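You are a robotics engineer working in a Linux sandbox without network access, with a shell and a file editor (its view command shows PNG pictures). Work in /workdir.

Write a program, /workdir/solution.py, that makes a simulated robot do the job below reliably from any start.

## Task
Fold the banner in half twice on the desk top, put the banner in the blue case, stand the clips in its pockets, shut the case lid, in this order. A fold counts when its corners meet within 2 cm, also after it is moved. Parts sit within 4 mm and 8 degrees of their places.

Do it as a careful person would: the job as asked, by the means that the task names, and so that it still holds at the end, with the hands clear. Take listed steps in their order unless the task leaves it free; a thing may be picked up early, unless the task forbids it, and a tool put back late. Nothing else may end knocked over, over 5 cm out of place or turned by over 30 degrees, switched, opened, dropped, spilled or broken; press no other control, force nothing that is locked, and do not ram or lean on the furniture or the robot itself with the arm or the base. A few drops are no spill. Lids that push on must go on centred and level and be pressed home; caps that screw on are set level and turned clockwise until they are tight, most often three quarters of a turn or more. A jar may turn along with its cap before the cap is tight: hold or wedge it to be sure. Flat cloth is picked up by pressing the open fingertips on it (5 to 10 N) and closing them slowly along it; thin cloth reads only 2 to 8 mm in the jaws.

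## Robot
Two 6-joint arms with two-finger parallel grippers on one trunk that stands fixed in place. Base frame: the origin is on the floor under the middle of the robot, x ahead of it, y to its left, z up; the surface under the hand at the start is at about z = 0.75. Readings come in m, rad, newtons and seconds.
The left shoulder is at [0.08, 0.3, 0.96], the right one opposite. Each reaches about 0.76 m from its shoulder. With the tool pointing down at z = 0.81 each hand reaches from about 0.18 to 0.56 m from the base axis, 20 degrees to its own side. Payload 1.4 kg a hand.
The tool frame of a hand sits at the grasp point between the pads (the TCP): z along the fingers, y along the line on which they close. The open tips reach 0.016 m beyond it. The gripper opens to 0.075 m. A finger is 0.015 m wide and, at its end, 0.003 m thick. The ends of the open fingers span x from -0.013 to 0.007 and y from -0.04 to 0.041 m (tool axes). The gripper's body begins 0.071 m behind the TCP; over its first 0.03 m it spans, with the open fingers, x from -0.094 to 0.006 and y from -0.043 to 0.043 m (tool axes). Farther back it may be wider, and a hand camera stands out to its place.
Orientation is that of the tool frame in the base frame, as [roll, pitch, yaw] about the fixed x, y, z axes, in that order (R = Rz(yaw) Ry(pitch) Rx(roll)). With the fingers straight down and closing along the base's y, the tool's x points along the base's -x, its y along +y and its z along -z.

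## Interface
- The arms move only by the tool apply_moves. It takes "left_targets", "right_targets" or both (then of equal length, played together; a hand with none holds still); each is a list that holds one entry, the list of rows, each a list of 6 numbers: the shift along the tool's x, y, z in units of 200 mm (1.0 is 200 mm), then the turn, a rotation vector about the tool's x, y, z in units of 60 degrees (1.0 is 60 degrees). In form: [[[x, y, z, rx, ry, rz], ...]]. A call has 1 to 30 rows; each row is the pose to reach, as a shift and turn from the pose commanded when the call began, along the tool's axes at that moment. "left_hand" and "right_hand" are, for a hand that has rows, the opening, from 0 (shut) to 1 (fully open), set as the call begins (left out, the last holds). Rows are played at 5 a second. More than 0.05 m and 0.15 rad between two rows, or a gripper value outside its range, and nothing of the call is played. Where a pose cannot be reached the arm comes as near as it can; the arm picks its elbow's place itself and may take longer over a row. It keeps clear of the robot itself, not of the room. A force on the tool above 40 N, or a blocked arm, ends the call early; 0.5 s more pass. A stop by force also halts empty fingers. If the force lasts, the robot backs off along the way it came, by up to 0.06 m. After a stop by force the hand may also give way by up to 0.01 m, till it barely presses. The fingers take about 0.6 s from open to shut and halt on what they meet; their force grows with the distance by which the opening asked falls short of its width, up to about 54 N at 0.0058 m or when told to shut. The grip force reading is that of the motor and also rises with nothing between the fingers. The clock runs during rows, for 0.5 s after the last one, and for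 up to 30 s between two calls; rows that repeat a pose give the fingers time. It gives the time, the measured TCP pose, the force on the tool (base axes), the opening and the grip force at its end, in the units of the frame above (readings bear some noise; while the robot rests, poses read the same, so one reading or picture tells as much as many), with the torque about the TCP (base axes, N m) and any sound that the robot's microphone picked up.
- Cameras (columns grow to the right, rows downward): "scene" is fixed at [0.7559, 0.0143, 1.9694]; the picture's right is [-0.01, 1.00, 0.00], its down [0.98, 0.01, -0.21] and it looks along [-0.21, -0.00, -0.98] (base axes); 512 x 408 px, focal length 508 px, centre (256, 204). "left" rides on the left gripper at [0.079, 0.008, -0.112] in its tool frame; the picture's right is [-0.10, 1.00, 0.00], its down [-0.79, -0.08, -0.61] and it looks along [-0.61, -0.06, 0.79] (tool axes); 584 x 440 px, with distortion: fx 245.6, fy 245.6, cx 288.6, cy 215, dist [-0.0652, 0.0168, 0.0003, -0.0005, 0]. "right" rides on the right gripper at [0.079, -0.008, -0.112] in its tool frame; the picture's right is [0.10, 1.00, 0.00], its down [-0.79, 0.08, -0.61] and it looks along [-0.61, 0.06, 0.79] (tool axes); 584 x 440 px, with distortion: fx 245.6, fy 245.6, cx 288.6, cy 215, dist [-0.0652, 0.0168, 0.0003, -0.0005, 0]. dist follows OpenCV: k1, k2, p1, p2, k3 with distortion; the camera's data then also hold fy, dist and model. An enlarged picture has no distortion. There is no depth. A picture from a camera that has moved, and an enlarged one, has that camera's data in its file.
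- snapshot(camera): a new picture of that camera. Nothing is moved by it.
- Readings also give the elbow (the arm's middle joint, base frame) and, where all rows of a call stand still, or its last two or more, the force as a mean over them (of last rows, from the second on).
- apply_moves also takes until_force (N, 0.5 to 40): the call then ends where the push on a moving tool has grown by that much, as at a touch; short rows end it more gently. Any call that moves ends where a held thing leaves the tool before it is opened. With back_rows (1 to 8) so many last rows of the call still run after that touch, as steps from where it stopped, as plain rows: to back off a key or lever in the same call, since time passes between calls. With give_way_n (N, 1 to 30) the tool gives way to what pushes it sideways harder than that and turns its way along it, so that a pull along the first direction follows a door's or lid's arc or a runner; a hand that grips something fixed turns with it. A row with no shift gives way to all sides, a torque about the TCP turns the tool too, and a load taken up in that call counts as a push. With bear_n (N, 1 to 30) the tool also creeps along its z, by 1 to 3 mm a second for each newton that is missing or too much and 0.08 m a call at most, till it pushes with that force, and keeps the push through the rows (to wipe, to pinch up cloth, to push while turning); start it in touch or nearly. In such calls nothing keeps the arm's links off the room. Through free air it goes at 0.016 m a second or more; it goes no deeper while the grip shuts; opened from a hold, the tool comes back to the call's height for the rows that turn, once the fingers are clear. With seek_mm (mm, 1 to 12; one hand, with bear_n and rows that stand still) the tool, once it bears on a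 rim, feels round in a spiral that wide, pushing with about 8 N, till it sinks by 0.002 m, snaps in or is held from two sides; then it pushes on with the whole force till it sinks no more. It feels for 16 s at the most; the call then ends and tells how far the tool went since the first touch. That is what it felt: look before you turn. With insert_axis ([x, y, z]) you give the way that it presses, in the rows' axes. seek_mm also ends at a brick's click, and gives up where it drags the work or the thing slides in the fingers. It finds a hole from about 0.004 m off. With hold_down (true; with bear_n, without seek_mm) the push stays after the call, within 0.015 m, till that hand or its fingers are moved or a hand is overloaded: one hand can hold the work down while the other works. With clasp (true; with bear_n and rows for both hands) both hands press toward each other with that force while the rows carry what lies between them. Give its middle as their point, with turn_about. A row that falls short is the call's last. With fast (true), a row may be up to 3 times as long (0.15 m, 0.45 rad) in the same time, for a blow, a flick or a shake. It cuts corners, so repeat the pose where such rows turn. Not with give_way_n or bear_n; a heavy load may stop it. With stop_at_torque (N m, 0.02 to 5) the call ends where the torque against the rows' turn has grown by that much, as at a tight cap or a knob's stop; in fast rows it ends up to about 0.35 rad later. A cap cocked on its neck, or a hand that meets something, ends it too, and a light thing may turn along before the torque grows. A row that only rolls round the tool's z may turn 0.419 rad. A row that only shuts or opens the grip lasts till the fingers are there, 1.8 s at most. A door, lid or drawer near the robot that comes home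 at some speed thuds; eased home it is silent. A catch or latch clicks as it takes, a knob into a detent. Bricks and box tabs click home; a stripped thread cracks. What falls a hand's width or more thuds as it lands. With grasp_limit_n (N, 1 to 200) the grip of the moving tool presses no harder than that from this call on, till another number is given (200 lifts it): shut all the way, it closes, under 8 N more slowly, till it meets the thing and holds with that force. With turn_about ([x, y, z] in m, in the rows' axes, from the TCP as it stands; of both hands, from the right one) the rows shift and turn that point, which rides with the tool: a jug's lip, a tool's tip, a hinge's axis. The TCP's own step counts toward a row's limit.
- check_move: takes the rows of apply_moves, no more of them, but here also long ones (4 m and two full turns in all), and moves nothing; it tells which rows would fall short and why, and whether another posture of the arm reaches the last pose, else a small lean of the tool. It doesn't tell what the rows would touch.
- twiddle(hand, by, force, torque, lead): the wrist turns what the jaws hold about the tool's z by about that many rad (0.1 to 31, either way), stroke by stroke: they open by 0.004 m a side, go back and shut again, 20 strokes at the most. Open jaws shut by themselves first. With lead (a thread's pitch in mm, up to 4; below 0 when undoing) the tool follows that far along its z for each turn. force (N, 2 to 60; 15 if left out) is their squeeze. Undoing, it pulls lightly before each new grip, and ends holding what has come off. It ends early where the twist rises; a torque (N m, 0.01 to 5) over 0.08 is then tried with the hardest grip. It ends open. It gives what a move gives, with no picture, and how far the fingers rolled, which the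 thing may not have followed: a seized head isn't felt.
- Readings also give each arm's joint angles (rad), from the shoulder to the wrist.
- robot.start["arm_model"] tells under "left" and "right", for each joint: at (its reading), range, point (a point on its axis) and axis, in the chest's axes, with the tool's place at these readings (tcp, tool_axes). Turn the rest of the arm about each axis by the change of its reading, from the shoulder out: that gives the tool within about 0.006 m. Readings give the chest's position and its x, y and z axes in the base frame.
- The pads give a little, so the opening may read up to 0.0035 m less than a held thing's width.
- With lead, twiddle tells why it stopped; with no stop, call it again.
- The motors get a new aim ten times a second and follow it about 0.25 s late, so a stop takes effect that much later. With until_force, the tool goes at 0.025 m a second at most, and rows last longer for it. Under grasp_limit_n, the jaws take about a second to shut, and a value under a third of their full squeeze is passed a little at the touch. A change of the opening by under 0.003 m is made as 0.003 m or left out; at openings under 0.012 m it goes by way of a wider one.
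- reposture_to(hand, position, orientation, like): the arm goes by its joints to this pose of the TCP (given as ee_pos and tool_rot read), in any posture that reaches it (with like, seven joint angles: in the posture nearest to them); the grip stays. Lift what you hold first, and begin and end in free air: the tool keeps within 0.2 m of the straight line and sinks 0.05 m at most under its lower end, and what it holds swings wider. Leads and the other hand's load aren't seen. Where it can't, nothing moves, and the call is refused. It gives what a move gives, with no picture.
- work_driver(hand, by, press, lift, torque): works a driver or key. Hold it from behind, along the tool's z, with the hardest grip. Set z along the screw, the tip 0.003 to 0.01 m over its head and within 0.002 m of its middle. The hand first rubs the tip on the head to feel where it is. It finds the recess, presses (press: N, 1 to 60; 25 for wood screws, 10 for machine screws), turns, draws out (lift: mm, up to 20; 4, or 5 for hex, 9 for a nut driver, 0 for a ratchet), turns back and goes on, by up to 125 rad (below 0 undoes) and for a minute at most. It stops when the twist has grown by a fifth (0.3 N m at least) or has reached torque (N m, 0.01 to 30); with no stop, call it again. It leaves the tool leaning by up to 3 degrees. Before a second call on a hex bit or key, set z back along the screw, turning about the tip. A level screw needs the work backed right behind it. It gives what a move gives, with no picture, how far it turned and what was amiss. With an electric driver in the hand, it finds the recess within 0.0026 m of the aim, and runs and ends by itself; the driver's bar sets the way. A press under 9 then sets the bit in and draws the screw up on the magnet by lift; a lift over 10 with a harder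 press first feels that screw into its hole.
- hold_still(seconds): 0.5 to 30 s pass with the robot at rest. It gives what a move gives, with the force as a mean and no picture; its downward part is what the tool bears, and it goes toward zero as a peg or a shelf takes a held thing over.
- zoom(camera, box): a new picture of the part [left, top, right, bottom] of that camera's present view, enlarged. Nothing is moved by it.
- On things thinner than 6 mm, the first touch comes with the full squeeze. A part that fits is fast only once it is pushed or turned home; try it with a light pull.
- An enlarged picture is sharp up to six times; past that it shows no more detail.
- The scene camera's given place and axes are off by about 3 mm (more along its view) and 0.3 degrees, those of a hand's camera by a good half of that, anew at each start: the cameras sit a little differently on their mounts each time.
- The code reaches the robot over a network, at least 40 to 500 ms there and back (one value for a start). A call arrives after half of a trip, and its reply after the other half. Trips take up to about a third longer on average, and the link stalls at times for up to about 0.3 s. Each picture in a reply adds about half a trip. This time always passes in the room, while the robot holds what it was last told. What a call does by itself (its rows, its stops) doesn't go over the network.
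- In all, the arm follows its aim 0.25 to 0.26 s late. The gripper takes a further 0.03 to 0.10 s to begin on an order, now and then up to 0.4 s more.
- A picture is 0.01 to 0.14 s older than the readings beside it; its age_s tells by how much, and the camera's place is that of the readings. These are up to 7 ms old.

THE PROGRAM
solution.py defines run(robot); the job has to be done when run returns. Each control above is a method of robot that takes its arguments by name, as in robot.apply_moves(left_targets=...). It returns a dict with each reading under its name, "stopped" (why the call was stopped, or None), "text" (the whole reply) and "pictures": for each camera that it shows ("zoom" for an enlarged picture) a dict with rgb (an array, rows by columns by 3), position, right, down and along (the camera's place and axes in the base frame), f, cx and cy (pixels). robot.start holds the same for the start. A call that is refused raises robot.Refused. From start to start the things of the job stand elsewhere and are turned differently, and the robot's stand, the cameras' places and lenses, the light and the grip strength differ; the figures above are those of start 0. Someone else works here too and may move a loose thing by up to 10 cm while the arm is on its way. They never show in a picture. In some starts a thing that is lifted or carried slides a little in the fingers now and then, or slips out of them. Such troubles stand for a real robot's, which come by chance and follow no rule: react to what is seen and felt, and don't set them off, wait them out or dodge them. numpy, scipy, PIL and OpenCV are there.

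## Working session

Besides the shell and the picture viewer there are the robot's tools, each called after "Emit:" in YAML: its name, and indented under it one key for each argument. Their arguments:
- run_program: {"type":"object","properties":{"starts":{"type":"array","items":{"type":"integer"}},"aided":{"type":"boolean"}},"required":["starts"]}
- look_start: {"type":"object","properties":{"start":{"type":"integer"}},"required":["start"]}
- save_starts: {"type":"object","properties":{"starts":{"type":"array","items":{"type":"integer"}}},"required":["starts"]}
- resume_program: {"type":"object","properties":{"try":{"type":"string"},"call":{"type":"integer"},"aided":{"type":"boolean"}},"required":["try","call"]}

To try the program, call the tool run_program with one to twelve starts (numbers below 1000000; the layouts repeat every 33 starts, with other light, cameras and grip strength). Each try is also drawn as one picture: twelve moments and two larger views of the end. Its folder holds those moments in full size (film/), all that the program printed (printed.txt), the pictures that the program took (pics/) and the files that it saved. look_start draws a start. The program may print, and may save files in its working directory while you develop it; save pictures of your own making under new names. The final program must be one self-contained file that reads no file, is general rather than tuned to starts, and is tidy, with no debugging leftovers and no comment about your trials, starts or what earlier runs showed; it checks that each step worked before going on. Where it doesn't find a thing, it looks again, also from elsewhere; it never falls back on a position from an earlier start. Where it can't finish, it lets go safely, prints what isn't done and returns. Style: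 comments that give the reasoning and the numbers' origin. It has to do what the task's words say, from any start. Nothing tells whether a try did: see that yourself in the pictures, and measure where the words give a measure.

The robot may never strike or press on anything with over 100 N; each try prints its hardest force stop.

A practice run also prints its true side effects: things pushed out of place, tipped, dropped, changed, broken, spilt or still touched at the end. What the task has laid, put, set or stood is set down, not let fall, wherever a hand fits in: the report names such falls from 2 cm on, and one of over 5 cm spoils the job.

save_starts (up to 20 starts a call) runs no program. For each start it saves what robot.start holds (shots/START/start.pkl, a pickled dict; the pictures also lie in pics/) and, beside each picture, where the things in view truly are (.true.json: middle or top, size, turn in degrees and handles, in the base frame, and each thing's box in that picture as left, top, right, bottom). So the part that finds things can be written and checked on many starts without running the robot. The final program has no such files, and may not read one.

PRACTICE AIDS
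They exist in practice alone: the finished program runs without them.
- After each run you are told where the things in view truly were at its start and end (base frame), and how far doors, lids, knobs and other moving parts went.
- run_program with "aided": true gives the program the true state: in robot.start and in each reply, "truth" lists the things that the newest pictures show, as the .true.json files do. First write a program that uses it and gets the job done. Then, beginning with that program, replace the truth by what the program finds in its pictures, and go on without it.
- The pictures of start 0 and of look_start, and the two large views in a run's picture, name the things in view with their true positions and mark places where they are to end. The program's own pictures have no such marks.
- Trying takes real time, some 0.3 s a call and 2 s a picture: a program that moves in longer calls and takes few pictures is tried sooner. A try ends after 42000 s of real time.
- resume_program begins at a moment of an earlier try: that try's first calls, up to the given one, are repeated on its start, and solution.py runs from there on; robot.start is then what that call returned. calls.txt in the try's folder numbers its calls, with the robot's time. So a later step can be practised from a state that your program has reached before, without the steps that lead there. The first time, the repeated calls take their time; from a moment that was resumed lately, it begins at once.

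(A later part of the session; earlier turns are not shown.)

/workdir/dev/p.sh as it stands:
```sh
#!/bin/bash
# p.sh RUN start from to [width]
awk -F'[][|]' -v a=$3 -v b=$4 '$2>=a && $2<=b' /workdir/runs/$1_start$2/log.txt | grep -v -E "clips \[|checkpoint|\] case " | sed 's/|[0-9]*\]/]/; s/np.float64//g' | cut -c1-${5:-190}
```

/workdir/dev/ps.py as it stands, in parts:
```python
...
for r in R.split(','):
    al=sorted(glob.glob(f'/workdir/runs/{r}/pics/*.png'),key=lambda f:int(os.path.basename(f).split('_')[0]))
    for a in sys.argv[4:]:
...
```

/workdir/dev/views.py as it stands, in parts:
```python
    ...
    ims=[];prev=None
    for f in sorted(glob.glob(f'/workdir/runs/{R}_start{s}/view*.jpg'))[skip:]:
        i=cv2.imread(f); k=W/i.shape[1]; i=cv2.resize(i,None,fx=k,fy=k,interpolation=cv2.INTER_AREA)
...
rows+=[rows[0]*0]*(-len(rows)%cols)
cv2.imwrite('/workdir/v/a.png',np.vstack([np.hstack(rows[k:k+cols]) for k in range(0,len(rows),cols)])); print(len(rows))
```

```bash
cd /workdir && for s in 5 26; do echo == $s; dev/p.sh 046 $s 485 612 | grep -v -E "hover|TRUE"; done; ls runs/046_start1/pics | tail -30 | tr '\n' ' '; sed -n 215,240p runs/046_start1/calls.txt | cut -c1-120
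```

```text
== 5
[487.0]    down [[-120,211,-12],[-117,202,0],[-117,-209,-11],[-113,-208,-12]] span 374
[495.1] sheet [347,17] 0.01 w 418 d [150,148,148,148,152] ext [157,417] corners [('3', 89), ('0', 92)] A 0.061
[495.1] FOLD1 true 15 True top-bottom l,r ['[2,-9,12]', '[-3,-1,1]'] [[7,211,1],[9,202,13],[5,-208,2],[8,-207,1]]
[495.1] plan 0.15 [365,17] [(-0.15, -0.6), ((0.6), 0.0)] ('[424,208]', (-1.35)) 2.2
[514.5] pinch l [503,19] ang 180 yaw 1 tilt 0.1 askew 90  press 2,-1,4 shut -2,4,3 up 2,4,24 gap 0.002
[524.1]   keel ridge [[28,198,1],[29,189,13],[23,-195,3],[25,-196,1]] [0.0401, 0.0401]
[539.1]    risen 8 [-2,1,0]
[545.7]    shut [1,0,0] 0.0031
[545.7]   keel right [[13,185,1],[16,176,12],[22,-195,3],[24,-195,1]] [0.0401, 0.0031]
[560.3]    risen 9 [-1,0,2]
[566.8]    shut [-1,-2,4] 0.002
[566.8]   keel left [[13,185,1],[16,176,13],[21,-194,3],[23,-194,1]] [0.002, 0.0031]
[578.7]    still [[7,-64,-207],[-2,-67,-196],[19,-55,-200],[7,-58,-207]] span 112
[591.9]    down [[-176,-71,-17],[-167,-68,-5],[-166,-65,-18],[-174,-63,-18]] span 114
[604.3]    opened 15 [[10,-69,2],[18,-65,14],[21,-63,1],[12,-60,1]]
[607.7]    FOLD2 unseen 16 [[11,-69,2],[19,-67,14],[22,-63,1],[14,-60,1]]
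== 26
[488.0] sheet [355,173] -0.02 w 413 d [147,148,147,150,151] ext [156,414] corners [('3', 95), ('2', 93)] A 0.06
[488.0] FOLD1 true 13 True top-bottom l,r ['[2,3,0]', '[-5,1,12]'] [[1,216,3],[-1,213,3],[-2,-198,13],[3,-199,1]]
[488.0] plan 0 [373,172] [(0, -0.75), ((0.75), 0.0)] ('[407,237]', (-1.5)) 1.4
[501.3] pinch l [510,170] ang 180 yaw -1 tilt 0.0 askew 90  press -2,-1,-3 shut 5,-2,-3 up 2,1,20 gap 0.0017
[507.9]   keel ridge [[17,208,3],[16,205,3],[2,-196,13],[6,-198,1]] [0.0397, 0.04]
[520.0]    risen 7 [0,0,-1]
[525.2]    shut [0,1,-1] 0.0038
[525.2]   keel right [[6,194,3],[5,191,3],[-5,-186,13],[-2,-188,1]] [0.0397, 0.0038]
[537.2]    risen 3 [1,1,2]
[543.8]    shut [1,-1,2] 0.0017
[543.8]   keel left [[7,193,3],[6,190,3],[-6,-185,13],[-2,-188,1]] [0.0017, 0.0038]
[553.8]    still [[-14,-67,-202],[-24,-67,-197],[-6,-73,-199],[-13,-71,-202]] span 118
[568.0]    down [[-190,-71,-10],[-190,-68,-9],[-184,-81,-13],[-187,-77,-11]] span 107
[578.5]    opened 14 [[-3,-76,4],[-2,-72,5],[4,-84,1],[1,-81,3]]
[581.2] sheet [401,231] -1.48 w 149 d [211,212,214,212,213] ext [173,153] corners [('8', 89), ('3', 95)] A 0.021
[581.2] FOLD2 true 14 True [[-9,-69,4],[-8,-65,4],[-3,-78,1],[-5,-75,3]]
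[581.2]    aside [183,0] [0.16, 0.04, 0.05, 0.38, 0.0]
[585.6]    risen 5 [-1,-1,-2]
[587.6]    shut [-1,-1,-1] 0.0029
[596.1]    inside 18 [[-40,110,8],[-30,111,7],[-48,110,5],[-46,110,7]]
[602.2] STOWED x [-51,102] y [-107,104] rim [95,116] size [151,210]
[602.2] sheet [462,-118] -1.59 w 151 d [209,208,207,208,209] ext [210,151] corners [('3', 90), ('3', 89)] A 0.031
[602.2] FOLD3 true 17 () [[-5,-67,8],[-7,-58,7],[-5,-75,5],[-5,-73,7]]
[602.2]   ban stowed [[395,-111,8],[404,-110,7],[387,-111,5],[389,-111,7]] 0.26 27 [9,17,3,6]
[602.2] clips at case [] []
[605.5] sight l [-9,7] 98 foot 1 0.95
[608.0] pick l [316,560] yaw 98 tilt 0.0 twist 0.0 off [0,-1,0]
[609.6] gap 0.0244
579_zoom.json 579_zoom.png 580_zoom.json 580_zoom.png 581_zoom.json 581_zoom.png 582_zoom.json 582_zoom.png 583_zoom.json 583_zoom.png 584_zoom.json 584_zoom.png 586_left.json 586_left.png 597_right.json 597_right.png 602_right.json 602_right.png 604_right.json 604_right.png 613_right.json 613_right.png 615_zoom.json 615_zoom.png 616_zoom.json 616_zoom.png 617_zoom.json 617_zoom.png 619_left.json 619_left.png 215 296.8 s apply_moves
216 298.0 s apply_moves
217 299.2 s apply_moves
218 302.4 s apply_moves
219 302.5 s zoom
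220 302.6 s zoom
221 308.7 s apply_moves
222 309.9 s apply_moves
223 311.0 s apply_moves
224 312.4 s apply_moves
225 318.0 s apply_moves
226 320.2 s apply_moves
227 321.4 s apply_moves
228 321.4 s snapshot
229 322.4 s apply_moves
230 323.4 s apply_moves
231 324.4 s apply_moves
232 325.5 s apply_moves
233 328.1 s apply_moves
234 328.1 s zoom
235 331.3 s apply_moves
236 332.1 s apply_moves
237 332.1 s snapshot
238 333.1 s apply_moves
239 333.9 s apply_moves
240 334.6 s apply_moves
```

```bash
cd /workdir && cat runs/046_start1/pics/586_left.json | head -c 600; echo; cat > dev/hp.py <<'E'
# hp.py RUN cols W  start:cam:from:to ...   hand pictures by sim time, turned upright and cropped
import sys,glob,cv2,numpy as np,re,os
R,cols,W=sys.argv[1],int(sys.argv[2]),int(sys.argv[3]); ims=[]
crop=[int(x) for x in os.environ.get('CROP','150,130,430,400').split(',')]
for spec in sys.argv[4:]:
    s,cam,a,b=spec.split(':'); d=f'/workdir/runs/{R}_start{s}'
    calls=[l.split() for l in open(d+'/calls.txt') if l[0].isdigit()]
    shots=[float(c[1]) for c in calls if c[3] in('snapshot','zoom')]
    fs=sorted([f for f in glob.glob(d+'/pics/*.png') if not os.path.basename(f).startswith('000')],key=lambda f:int(os.path.basename(f).split('_')[0]))
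    assert len(fs)==len(shots),(len(fs),len(shots))
    for f,t in zip(fs,shots):
        if float(a)<=t<=float(b) and any(c in os.path.basename(f) for c in cam.split(',')):
            i=cv2.imread(f)
            if 'left' in f or 'right' in f: i=i[crop[1]:crop[3],crop[0]:crop[2]][::-1,::-1]
            i=np.clip(i*1.35,0,255).astype(np.uint8); k=W/i.shape[1]; i=cv2.resize(i,None,fx=k,fy=k,interpolation=cv2.INTER_CUBIC)
            o=np.zeros((W*9//10,W,3),np.uint8); o[:min(len(o),len(i))]=i[:len(o),:W]
            cv2.putText(o,f'{s} {t:.0f} {os.path.basename(f).split("_")[1][0]}',(3,16),0,.55,(0,255,255),2); ims.append(o)
ims+=[ims[0]*0]*(-len(ims)%cols)
cv2.imwrite('/workdir/v/a.png',np.vstack([np.hstack(ims[k:k+cols]) for k in range(0,len(ims),cols)])); print(len(ims))
E
python3 dev/hp.py 046 6 300 1:right:330:360 1:right:652:667 16:right:356:375 13:right:484:526 0:right:525:544 26:right:510:526
```

```text
{"position": [0.2168, 0.4304, 0.9392], "right": [-0.4986, 0.8668, 0.0054], "down": [0.7035, 0.401, 0.5868], "along": [0.5065, 0.2964, -0.8098], "f": 245.6, "cx": 288.6, "cy": 215.0, "fy": 245.6, "dist": [-0.0652, 0.0168, 0.0003, -0.0005, 0], "model": "radial", "age_s": 0.073}
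30
```

View /workdir/v/a.png

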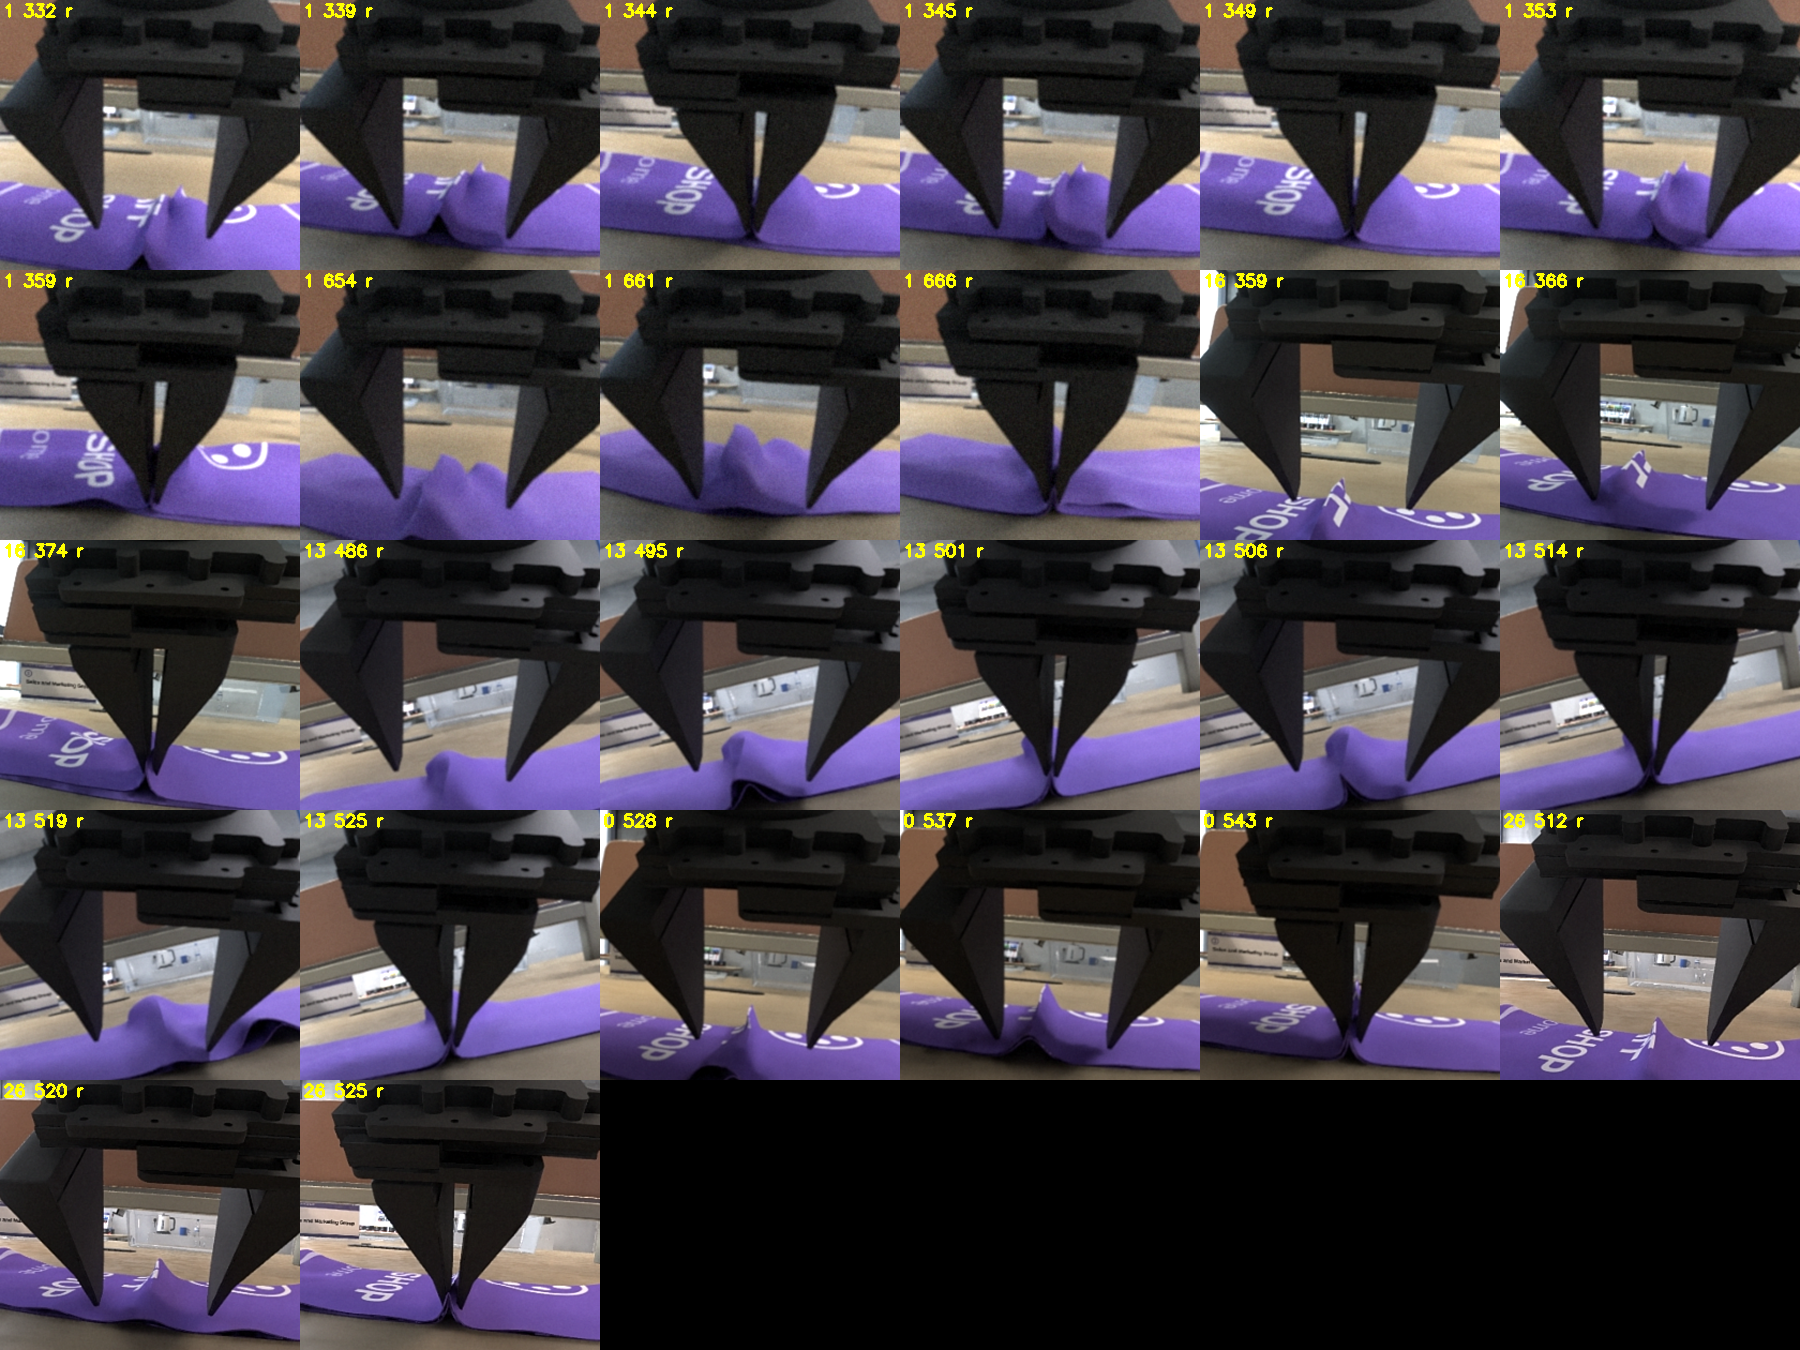

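```bash
cd /workdir && python3 - <<'E'
import cv2,numpy as np,glob
sel=[(1,1),(1,2),(1,6),(1,7),(16,1),(16,2),(13,1),(13,4),(0,1),(0,2),(26,1),(5,1),(6,1),(6,3),(5,2)]
ims=[]
for s,k in sel:
    i=cv2.imread(f'runs/046_start{s}/shot{k:02d}.jpg'); i=cv2.resize(i,(380,int(380*i.shape[0]/i.shape[1])),interpolation=cv2.INTER_AREA)
    o=np.zeros((270,380,3),np.uint8); o[:min(270,len(i))]=i[:270]; g=o.astype(float); o=np.clip((g-30)*1.35,0,255).astype(np.uint8); cv2.putText(o,str(s),(340,20),0,.6,(0,255,255),2); ims.append(o)
cv2.imwrite('v/a.png',np.vstack([np.hstack(ims[k:k+5]) for k in range(0,15,5)]))
E
```

```text
(no output)
```

View /workdir/v/a.png

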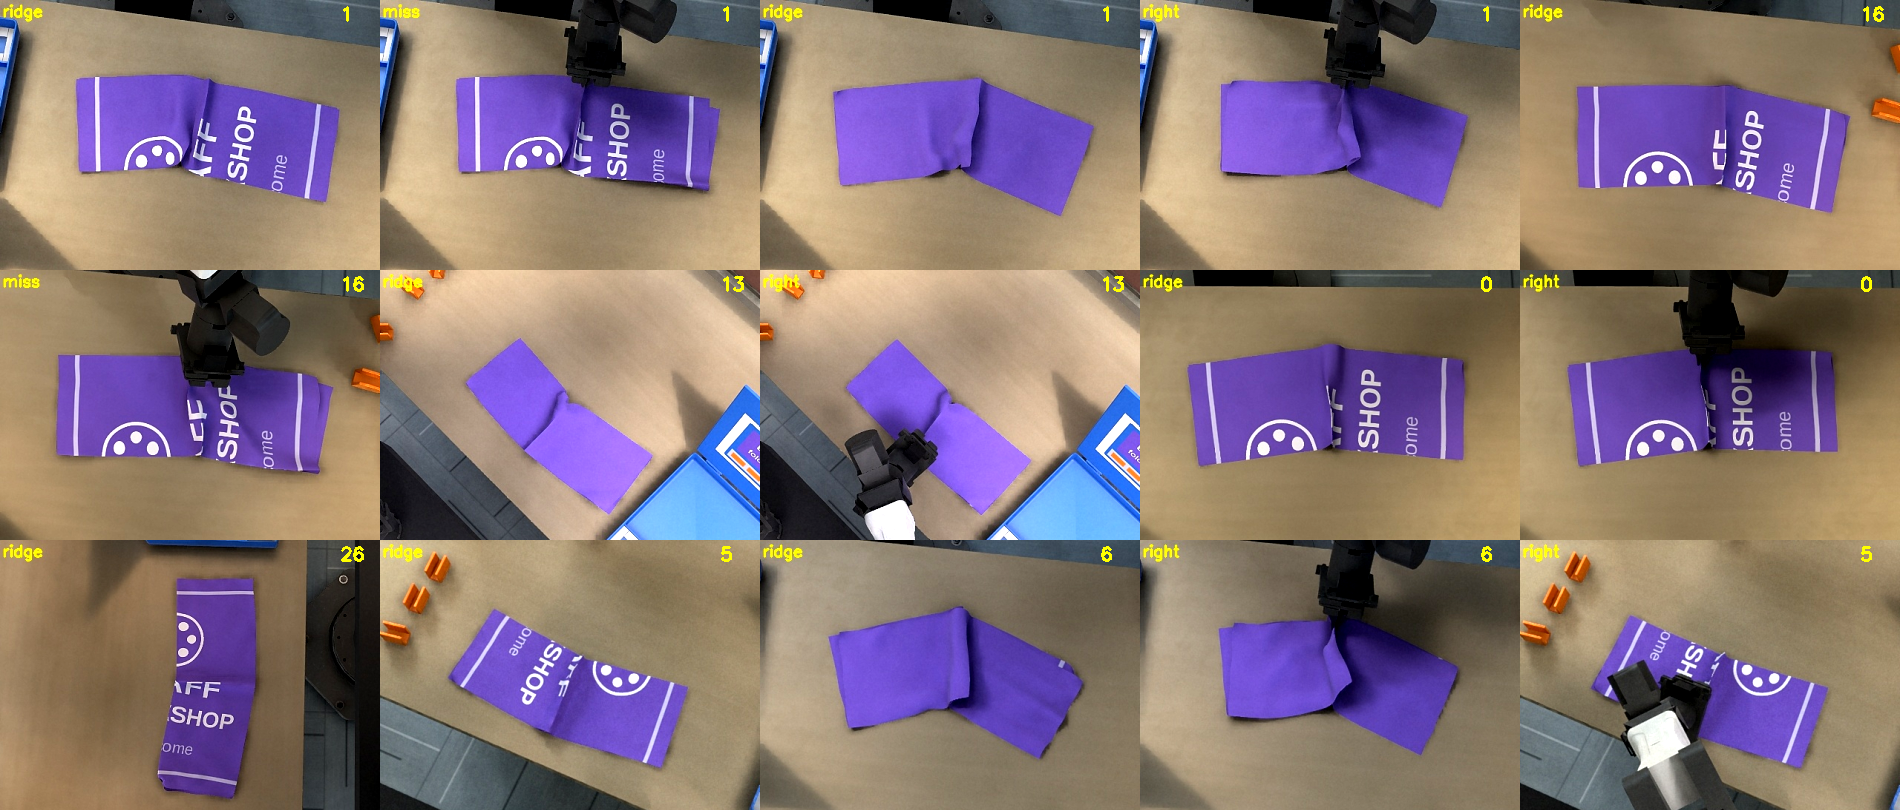

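```bash
cd /workdir && CROP=110,150,470,440 python3 dev/hp.py 046 6 300 11:left:220:340 11:right:220:270 22:left:620:672 4:left:390:452 0:left:420:472 6:left:340:389 6:left:699:715 1:left:320:322 1:left:628:642; for s in 0 1 2 4 5 6 11 13 16 22 26; do echo $s $(grep -E "cal left" runs/046_start$s/log.txt | awk '{print $NF}' | tr '\n' ' ') L: $(grep "pinch l" runs/046_start$s/log.txt | grep "ang 180" | sed 's/.*press \([^ ]*\) shut.*/\1/' | cut -d, -f3 | tr '\n' ' ') R: $(grep "pinch r" runs/046_start$s/log.txt | grep "ang 180" | sed 's/.*press \([^ ]*\) shut.*/\1/' | cut -d, -f3 | tr '\n' ' '); done
```

```text
24
0 0.82 0.81 0.59 L: -1 -2 -1 -1 -0 R: 5 5 5 4
1 0.82 0.8 0.73 L: 0 -0 -1 0 3 0 -1 -0 3 3 R: 3 3 3 3 3 3 4
2 0.89 0.76 0.74 L: 4 -0 -0 3 2 -0 3 R: 4 3 3 3 4 3 4
4 0.43 0.81 0.77 0.29 L: -7 -7 -7 -5 -5 R: 1 1 -0
5 0.74 0.73 0.62 L: 1 1 1 2 4 R: 0 0 0 1
6 0.87 0.84 0.74 L: -2 -1 -1 -2 -2 -2 -2 -1 R: 5 7 6 6 6 6
11 0.45 0.83 0.77 0.55 L: -5 -4 -4 -4 -4 -4 -5 -4 -4 -4 -4 R: 3 4 4 4 5 4 5 4 4 4 4
13 0.88 0.78 0.71 L: 6 4 5 R: 8 6 9
16 0.8 0.74 0.58 L: 1 1 1 1 5 1 1 1 1 2 R: -4 -3 -4 -4 -4 -4 -3 -4 -4
22 0.8 0.79 0.66 L: -2 -3 -3 -3 -2 -1 -3 R: 8 5 5 6 3 6 5
26 0.79 0.75 0.6 L: -1 -2 -3 -3 R: 5 4
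```

View /workdir/v/a.png

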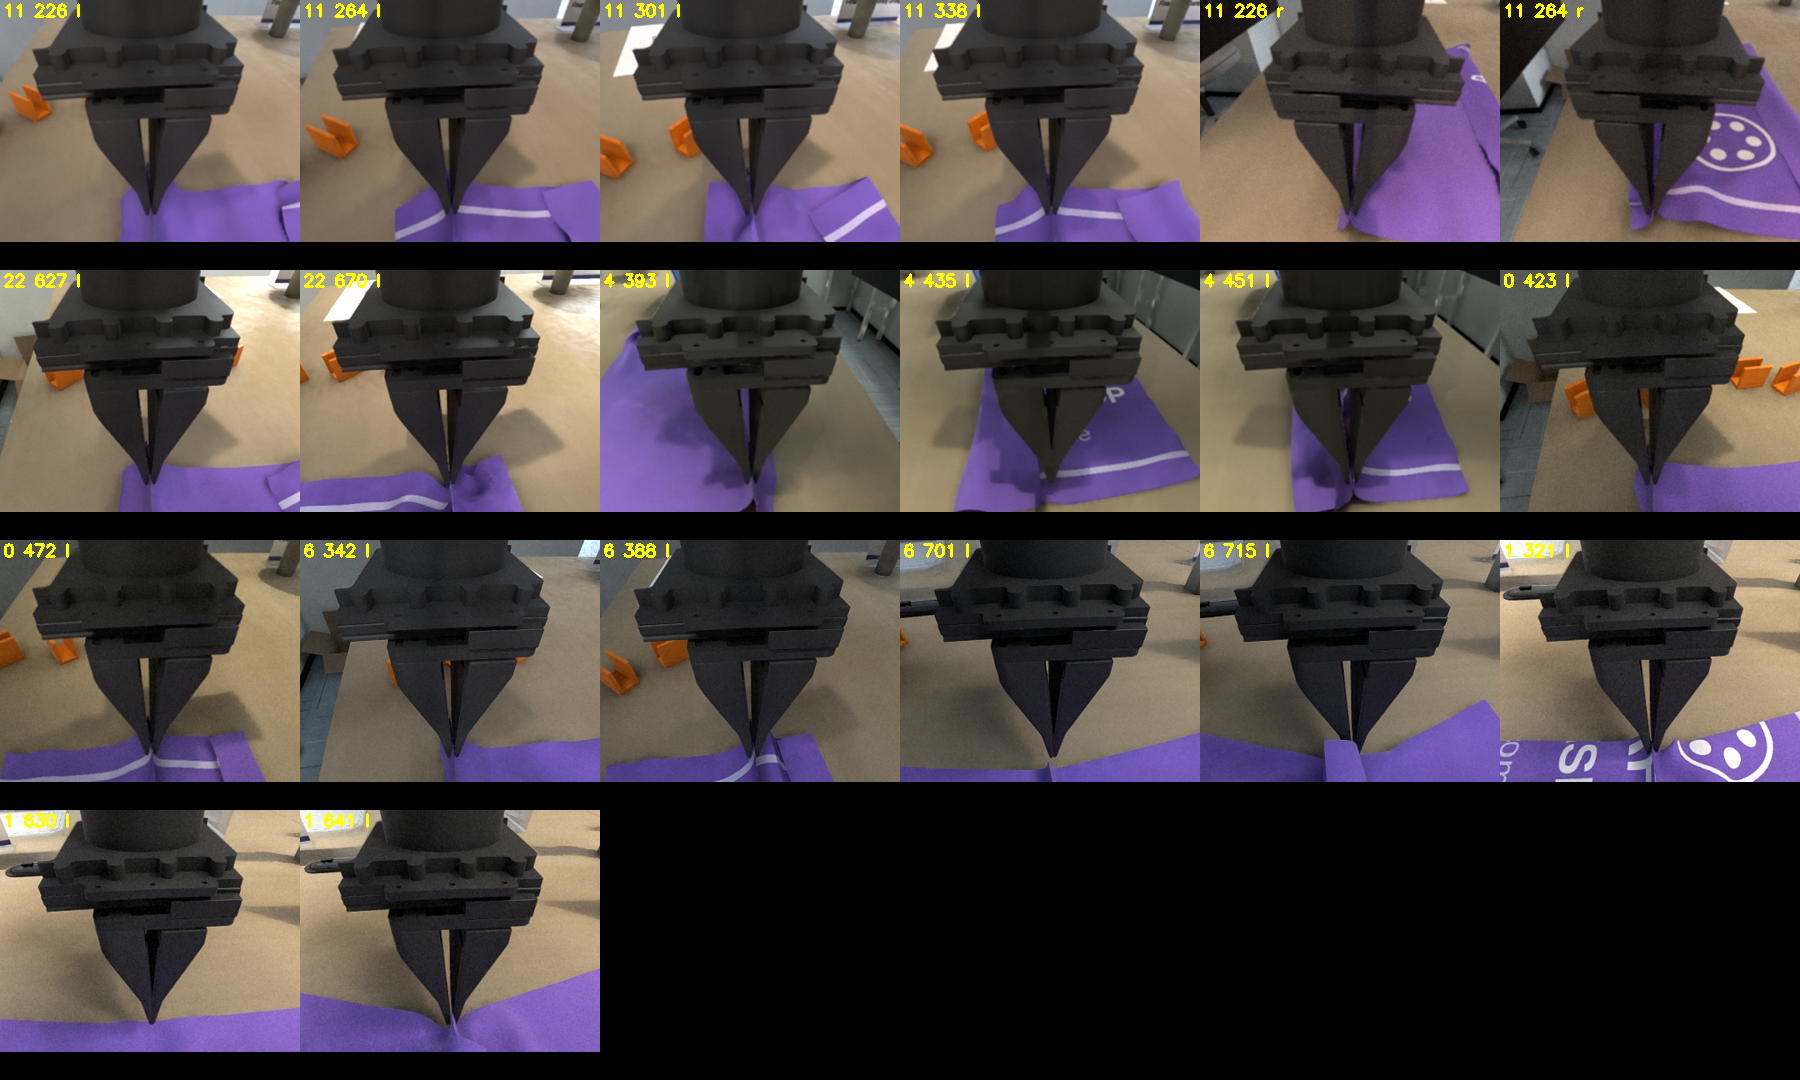

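```bash
cd /workdir && for s in 0 1 2 4 5 6 11 13 16 22 24 26; do echo $s $(grep -E "sight" runs/046_start$s/log.txt | awk '{print $3 $4 "/" $7}' | tr '\n' ' '); done; grep -E "cal " runs/046_start11/log.txt runs/046_start4/log.txt runs/046_start22/log.txt | cut -c6-140; cat src/40_eyes.py | sed -n 1,125p; sed -n 1,60p src/25_fitting.py
```

```text
0 l[2,4]/-2 l[5,1]/-2 l[4,4]/-2 l[3,5]/-1 r[-5,3]/5 l[4,1]/-1 r[-7,5]/5 l[11,-7]/24 l[7,-7]/24 l[2,-7]/18 l[10,-7]/24 l[8,-7]/24 l[14,-5]/24
1 l[6,1]/-4 l[5,3]/-2 l[5,3]/-2 r[-1,10]/4 l[7,6]/0
2 l[8,2]/1
4 l[-14,2]/-10 l[-11,9]/-8 l[-11,10]/-7
5 l[-2,3]/-1 l[-1,3]/-1 l[-2,3]/-3 r[-6,0]/1 l[-2,2]/-1 r[-6,1]/0 l[-2,3]/-1 r[-11,-3]/0
6 l[-2,2]/-2 l[-1,2]/-3
11 l[-21,14]/1 l[-1,0]/2 l[-14,19]/-6 l[-1,-2]/-5 l[-15,23]/-5 l[11,-1]/2 l[-14,24]/-7 l[6,-3]/-1
13 l[5,1]/3 l[4,5]/4
16 l[5,9]/0 l[4,-1]/2
22 l[-3,4]/-4 l[-6,12]/-3 l[-2,8]/-3 l[0,10]/-1
24 l[-2,5]/-3 l[-2,5]/-1 l[-1,5]/-2 l[-6,3]/-5
26 l[-8,9]/1 l[22,-68]/-5 l[4,-1]/-2 l[-6,9]/-1 l[-9,7]/1 r[1,2]/1 l[-7,9]/0 r[-1,4]/1 l[-8,8]/0 r[-2,1]/1 l[-6,10]/-1 r[2,7]/1
046_start11/log.txt:[1.8|8] cal scene [-5.8  8.5  3.7] [-0.34 -0.3   0.01] 0.83
046_start11/log.txt:[4.2|15] cal right [ 6.9 -1.2  6.3] [ 0.29  1.75 -3.04] 0.81
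046_start11/log.txt:[6.6|22] cal right [6.4 0.5 0.6] [0.34 0.36 0.33] 0.76
046_start11/log.txt:[9.5|31] cal right [ 7.7 -3.8  3. ] [-0.01 -0.06 -0.4 ] 0.7
046_start11/log.txt:[14.6|46] cal left [ 33.6 -13.8  75. ] [13.89 15.83  4.08] 0.45
046_start11/log.txt:[14.6|46] cal left [12.6 16.5 -7.1] [5.12 2.94 1.21] 0.83
046_start11/log.txt:[16.5|53] cal left [ 1.2 -9.3  4.3] [ 1.04  0.81 -0.3 ] 0.77
046_start11/log.txt:[18.3|60] cal left [ 3.6 -1.3 -1.3] [ 0.1   0.21 -0.6 ] 0.55
046_start4/log.txt:[1.8|11] cal scene [-3.5 -0.7  3.5] [ 0.04 -0.14  0.03] 0.89
046_start4/log.txt:[4.5|18] cal right [ 2.8 -3.9  1.6] [ 0.13 -0.55  1.12] 0.84
046_start4/log.txt:[6.7|26] cal right [ 5.8 -0.8 -2.4] [ 0.29 -0.06  0.53] 0.81
046_start4/log.txt:[10.0|35] cal right [ 4.7 -3.1  1.5] [-0.16  0.1  -0.34] 0.8
046_start4/log.txt:[15.3|51] cal left [16.1 -5.7 56.3] [12.13 12.16  3.48] 0.43
046_start4/log.txt:[15.3|51] cal left [ 10.4  20.2 -16.8] [ 4.27  1.77 -0.25] 0.81
046_start4/log.txt:[17.3|58] cal left [-0.3 -2.2 -7.3] [ 1.17  1.43 -0.22] 0.77
046_start4/log.txt:[19.1|65] cal left [-22.9 -37.7 -31.7] [-0.04 -2.09  3.62] 0.29
046_start22/log.txt:[1.8|12] cal scene [-4.7  4.2  9. ] [-0.04 -0.31  0.04] 0.95
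046_start22/log.txt:[5.2|19] cal right [ 2.7 -2.9  3.9] [-0.58 -0.68  0.07] 0.81
046_start22/log.txt:[8.1|29] cal right [-0.2  0.7 -2. ] [ 0.02 -0.57  0.46] 0.74
046_start22/log.txt:[11.4|38] cal right [-0.4 -1.5 -1.4] [ 0.29 -0.01 -0.06] 0.67
046_start22/log.txt:[17.1|54] cal left [ 4.6  7.8 -1.6] [ 0.64  2.6  -1.42] 0.8
046_start22/log.txt:[19.1|61] cal left [ 2.5 -4.1  3.1] [ 0.2   0.06 -0.19] 0.79
046_start22/log.txt:[21.1|67] cal left [ 4.8 -0.7  5.8] [ 0.25 -0.09 -0.66] 0.66
# ---------------------------------------------------------------------------------------------
# Looking
# ---------------------------------------------------------------------------------------------

# Drawn back and aside, the hands hide least of the desk from the scene camera.
PARKED = {hand: (np.array([0.16, 0.5 * SIDE[hand], 1.0]), tool(0.9 * SIDE[hand])) for hand in HANDS}


class Eyes:
    """Takes pictures with the cameras' true places, and keeps track of the case."""

    def __init__(self, robot, arms):
        self.robot, self.arms = robot, arms
        self.overview = Camera(robot.start["pictures"]["scene"])
        self.scene_error = np.zeros(6)
        self.mount_error = {hand: np.zeros(6) for hand in HANDS}
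        self.case = self.first_case = None

    def scene(self, points=None):
        """A picture of the scene camera, enlarged to just hold the given points."""
        if points is None:
            camera = Camera(self.robot.snapshot(camera="scene")["pictures"]["scene"])
        else:
            pixels, size = self.overview.pixels(points), np.array(self.overview.rgb.shape[1::-1])
            low = np.clip(np.floor(pixels.min(0)) - 3, 0, size - 20)
            high = np.clip(np.ceil(pixels.max(0)) + 4, low + 20, size)
            camera = Camera(self.robot.zoom(camera="scene", box=[int(v) for v in (*low, *high)])["pictures"]["zoom"])
        camera = camera.moved(self.scene_error, self.overview.position)
        camera.hidden = self._behind_arms(camera, HANDS)
        return camera

    def from_hand(self, hand):
        arms = self.arms
        camera = Camera(self.robot.snapshot(camera=hand)["pictures"][hand])
        (read_at, read_axes), (point, axes) = arms.reading(hand), arms.pose(hand)
        camera = camera.moved(np.append(point - read_at, turn_between(read_axes, axes)), read_at)
        camera = camera.moved((self.mount_error[hand].reshape(2, 3) @ axes.T).ravel(), point)
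        # The outline of fingers and gripper, traced in a picture and taken back into the tool's axes.
        mask = np.zeros(camera.rgb.shape[:2], np.uint8)
        finger = np.array([[0.007, 0, 0.017], [0.007, 0.004, 0.017], [-0.005, 0.016, -0.015], [-0.028, 0.06, -0.038],
                           [-0.045, 0.05, -0.055], [-0.045, 0, -0.04]]) + [0, arms.gap(hand) / 2, 0]
        body = np.array([[x, y, z] for x, z in ((-0.03, -0.038), (-0.06, -0.13)) for y in (-0.075, 0.075)])
        for part in (finger, finger * [1, -1, 1], body):
            fill_hull(mask, camera.pixels(point + part @ axes.T))
        camera.hidden = cv2.dilate(mask, disc(3)) > 0
        return camera

    def _behind_arms(self, camera, hands):
        """The pixels that the arms may hide, from generous boxes round their links."""
        mask = np.zeros(camera.rgb.shape[:2], np.uint8)
        cube = box_corners([-1] * 3, [1] * 3)
        for hand in hands:
            point, axes = self.arms.pose(hand)
            links = [np.append(ARM_ROOT[hand], SHOULDER_Z), np.array(self.arms.state[hand + "_elbow"]),
                     point - axes @ (WRIST_TO_TCP + [0, 0, WRIST_LINK]), point - axes @ (WRIST_TO_TCP - [0, 0, 0.05])]
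            for start, end, girth in zip(links, links[1:], (0.04, 0.04, 0.05)):
                fill_hull(mask, camera.pixels(np.vstack([start + girth * cube, end + girth * cube])))
            half = self.arms.gap(hand) / 2
            fingers = np.vstack([box_corners([-0.013, -half - 0.004, 0], [0.007, half + 0.004, TIP]),
                                 box_corners([-0.085, -0.06, -0.11], [0.006, 0.06, -0.06])])
            for part in (fingers, box_corners([0, -0.03, -0.16], [0.105, 0.03, -0.09])):
                fill_hull(mask, camera.pixels(point + part @ axes.T))
        return mask > 0

    def find_case(self, camera):
        """Look for the open case all over the desk, and fit it in an enlarged picture. Returns whether it was found."""
        colour = blueness(camera.rgb)
        chart = Chart([0.1, -0.9], [0.8, 0.5], FRAME_TOP, 0.005)
        seen = camera.sample(np.where(camera.hidden, 0, colour - 0.5).astype(np.float32), chart.points)
        # From above it is a blue square with a grey frame round four pockets, and bare desk before and beside it.
        offsets = np.stack(np.meshgrid(*[np.arange(-0.22, 0.221, 0.005)] * 2, indexing="ij"), -1)
        yaws, scores = np.radians(np.arange(-36, 37, 6)), []
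        for yaw in yaws:
            x, y = np.moveaxis(offsets @ yawed(yaw)[:2, :2], -1, 0)
            out = np.maximum(abs(x), abs(y)) - CASE_HALF
            pocket = (abs(x - POCKET_X) < POCKET_HALF[0]) & (np.abs(y[..., None] - POCKET_YS).min(-1) < POCKET_HALF[1])
            pattern = np.select([(out > 0.02) & (out < 0.05) & (x < 0), out > 0, pocket, x < DIVIDER_X[0]], [-1, 0, 2, -2], 1)
            scores.append(cv2.filter2D(seen, -1, pattern.astype(np.float32), borderType=cv2.BORDER_CONSTANT))
        score, yaw = np.max(scores, 0), yaws[np.argmax(scores, 0)]
        peaks = np.argwhere(score == ndimage.maximum_filter(score, 9))
        peaks = sorted(map(tuple, peaks), key=lambda peak: -score[peak])[:6]
        # Other blue things look much the same at this coarse scale; the edges tell them apart.
        fits = [self._fit_case(camera, Case(*chart.points[peak][:2], yaw[peak]), (8, 5, 3)) for peak in peaks]
        if not self.check_case(max(fits, key=lambda fit: fit[1])[0]):
            return False
        self.first_case = self.first_case or self.case
        return True

    def check_case(self, *guesses):
        """Fit the case, which is light and may have been pushed, in an enlarged picture. Returns whether it fits."""
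        camera = self.scene(guesses[0].point(box_corners([-0.18, -0.17, 0], [0.2, 0.17, 0.1])))
        camera.hidden |= covered(camera.rgb)
        case, match = max((self._fit_case(camera, guess, (12, 6, 3)) for guess in guesses), key=lambda fit: fit[1])
        log('case', mm(case.place), np.degrees([case.yaw, case.lid]).round(1), round(match, 2))
        if match > 0.5:
            self.case = case
        return match > 0.5

    @staticmethod
    def _fit_case(camera, guess, reaches):
        numbers, _, match = fit_edges(lambda v: (Case(*v).solid(), camera), [*guess.place, guess.yaw, guess.lid],
                                      [0.03, 0.03, 0.2, 0.05], blueness(camera.rgb), reaches, camera.hidden)
        return Case(*numbers), match

    def register(self, camera, pivot, spread, reaches):
        """How a camera has to be shifted and turned to see the case where it stands."""
        solid = self.case.solid()
        return fit_edges(lambda change: (solid, camera.moved(change, pivot)), np.zeros(6), spread,
                         blueness(camera.rgb), reaches, camera.hidden)

    def case_from(self, hand, camera):
        """The case's origin and axes as they are to a hand, from its picture; None if the case isn't made out."""
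        point, camera = self.arms.pose(hand)[0], copy(camera)
        camera.hidden = camera.hidden | covered(camera.rgb)
        change, _, match = self.register(camera, point, [0.006] * 3 + [0.02] * 3, (14, 8, 4, 3))
        log('  case from hand', mm(change[:3]), np.degrees(change[3:]).round(1), round(match, 2))
        # The hand truly is elsewhere by that change, so to the hand the case seems off the other way.
        back = turn(-change[3:])
        origin = point + back @ (at(self.case.place, 0) - point - change[:3])
        return (origin, back @ yawed(self.case.yaw)) if match > 0.45 else None

    def desk(self, low, high):
        """An enlarged picture of a part of the desk."""
        return self.without_lid(self.scene(box_corners(at(low, 0), at(high, 0.03))))

# ---------------------------------------------------------------------------------------------
# Fitting box models to pictures
# ---------------------------------------------------------------------------------------------


class Solid:
    """A thing made of boxes, each either in the thing's colour (paint 1) or not (paint 0)."""

    def __init__(self, middles, axes, halves, paints, counts):
        self.middles, self.axes, self.halves, self.paints, self.counts = middles, axes, halves, paints, counts

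    @classmethod
    def of(cls, boxes, spacing):
        """From (low corner, high corner, paint) triples; edges are sampled about every spacing metres."""
        low, high, paints = (np.array(column, float) for column in zip(*boxes))
        halves = (high - low) / 2
        counts = np.round(2 * halves / spacing).astype(int)
        return cls((low + high) / 2, np.tile(np.eye(3), (len(boxes), 1, 1)), halves, paints, counts)

    def placed(self, origin, axes):
        return Solid(origin + self.middles @ axes.T, axes @ self.axes, self.halves, self.paints, self.counts)

    def as_screen(self):
        """This solid as something that only hides others."""
        return Solid(self.middles, self.axes, self.halves, 0 * self.paints, 0 * self.counts)

    def __add__(self, other):
        return Solid(*(np.concatenate([mine, theirs]) for mine, theirs in zip(vars(self).values(), vars(other).values())))

    def edges(self):
        """Points along all edges, and the edges' directions."""
        box, along, spots = edge_pattern(self.counts.tobytes())
        points = self.middles[box] + np.einsum("nij,nj->ni", self.axes[box], spots * self.halves[box])
        return points, self.axes[box, :, along]

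    def trace(self, origin, rays):
        """The paint that each ray meets first, and after how many ray lengths."""
        starts = np.einsum("bi,bij->bj", origin - self.middles, self.axes)
        paint, depth = np.zeros(len(rays)), np.full(len(rays), np.inf)
        for start, axes, half, own in zip(starts, self.axes, self.halves, self.paints):
            slowness = 1 / (rays @ axes + 1e-12)
            middle, spread = -start * slowness, half * np.abs(slowness)
            enter, leave = (middle - spread).max(1), (middle + spread).min(1)
            hit = (enter < leave) & (enter > 0) & (enter < depth)
            paint[hit], depth[hit] = own, enter[hit]
        return paint, depth


@lru_cache(maxsize=None)
def edge_pattern(counts):
    """For each sample on the edges of boxes: its box, the axis of its edge and its place in half sizes."""
    rows = []
    for box, count in enumerate(np.frombuffer(counts, int).reshape(-1, 3)):
        for along, first, second in product(range(3), (-1, 1), (-1, 1)):
            for share in (np.arange(count[along]) + 0.5) / max(count[along], 1):
                rows.append([box, along, *np.roll([2 * share - 1, first, second], along)])
    rows = np.array(rows)
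    return rows[:, 0].astype(int), rows[:, 1].astype(int), rows[:, 2:]
```

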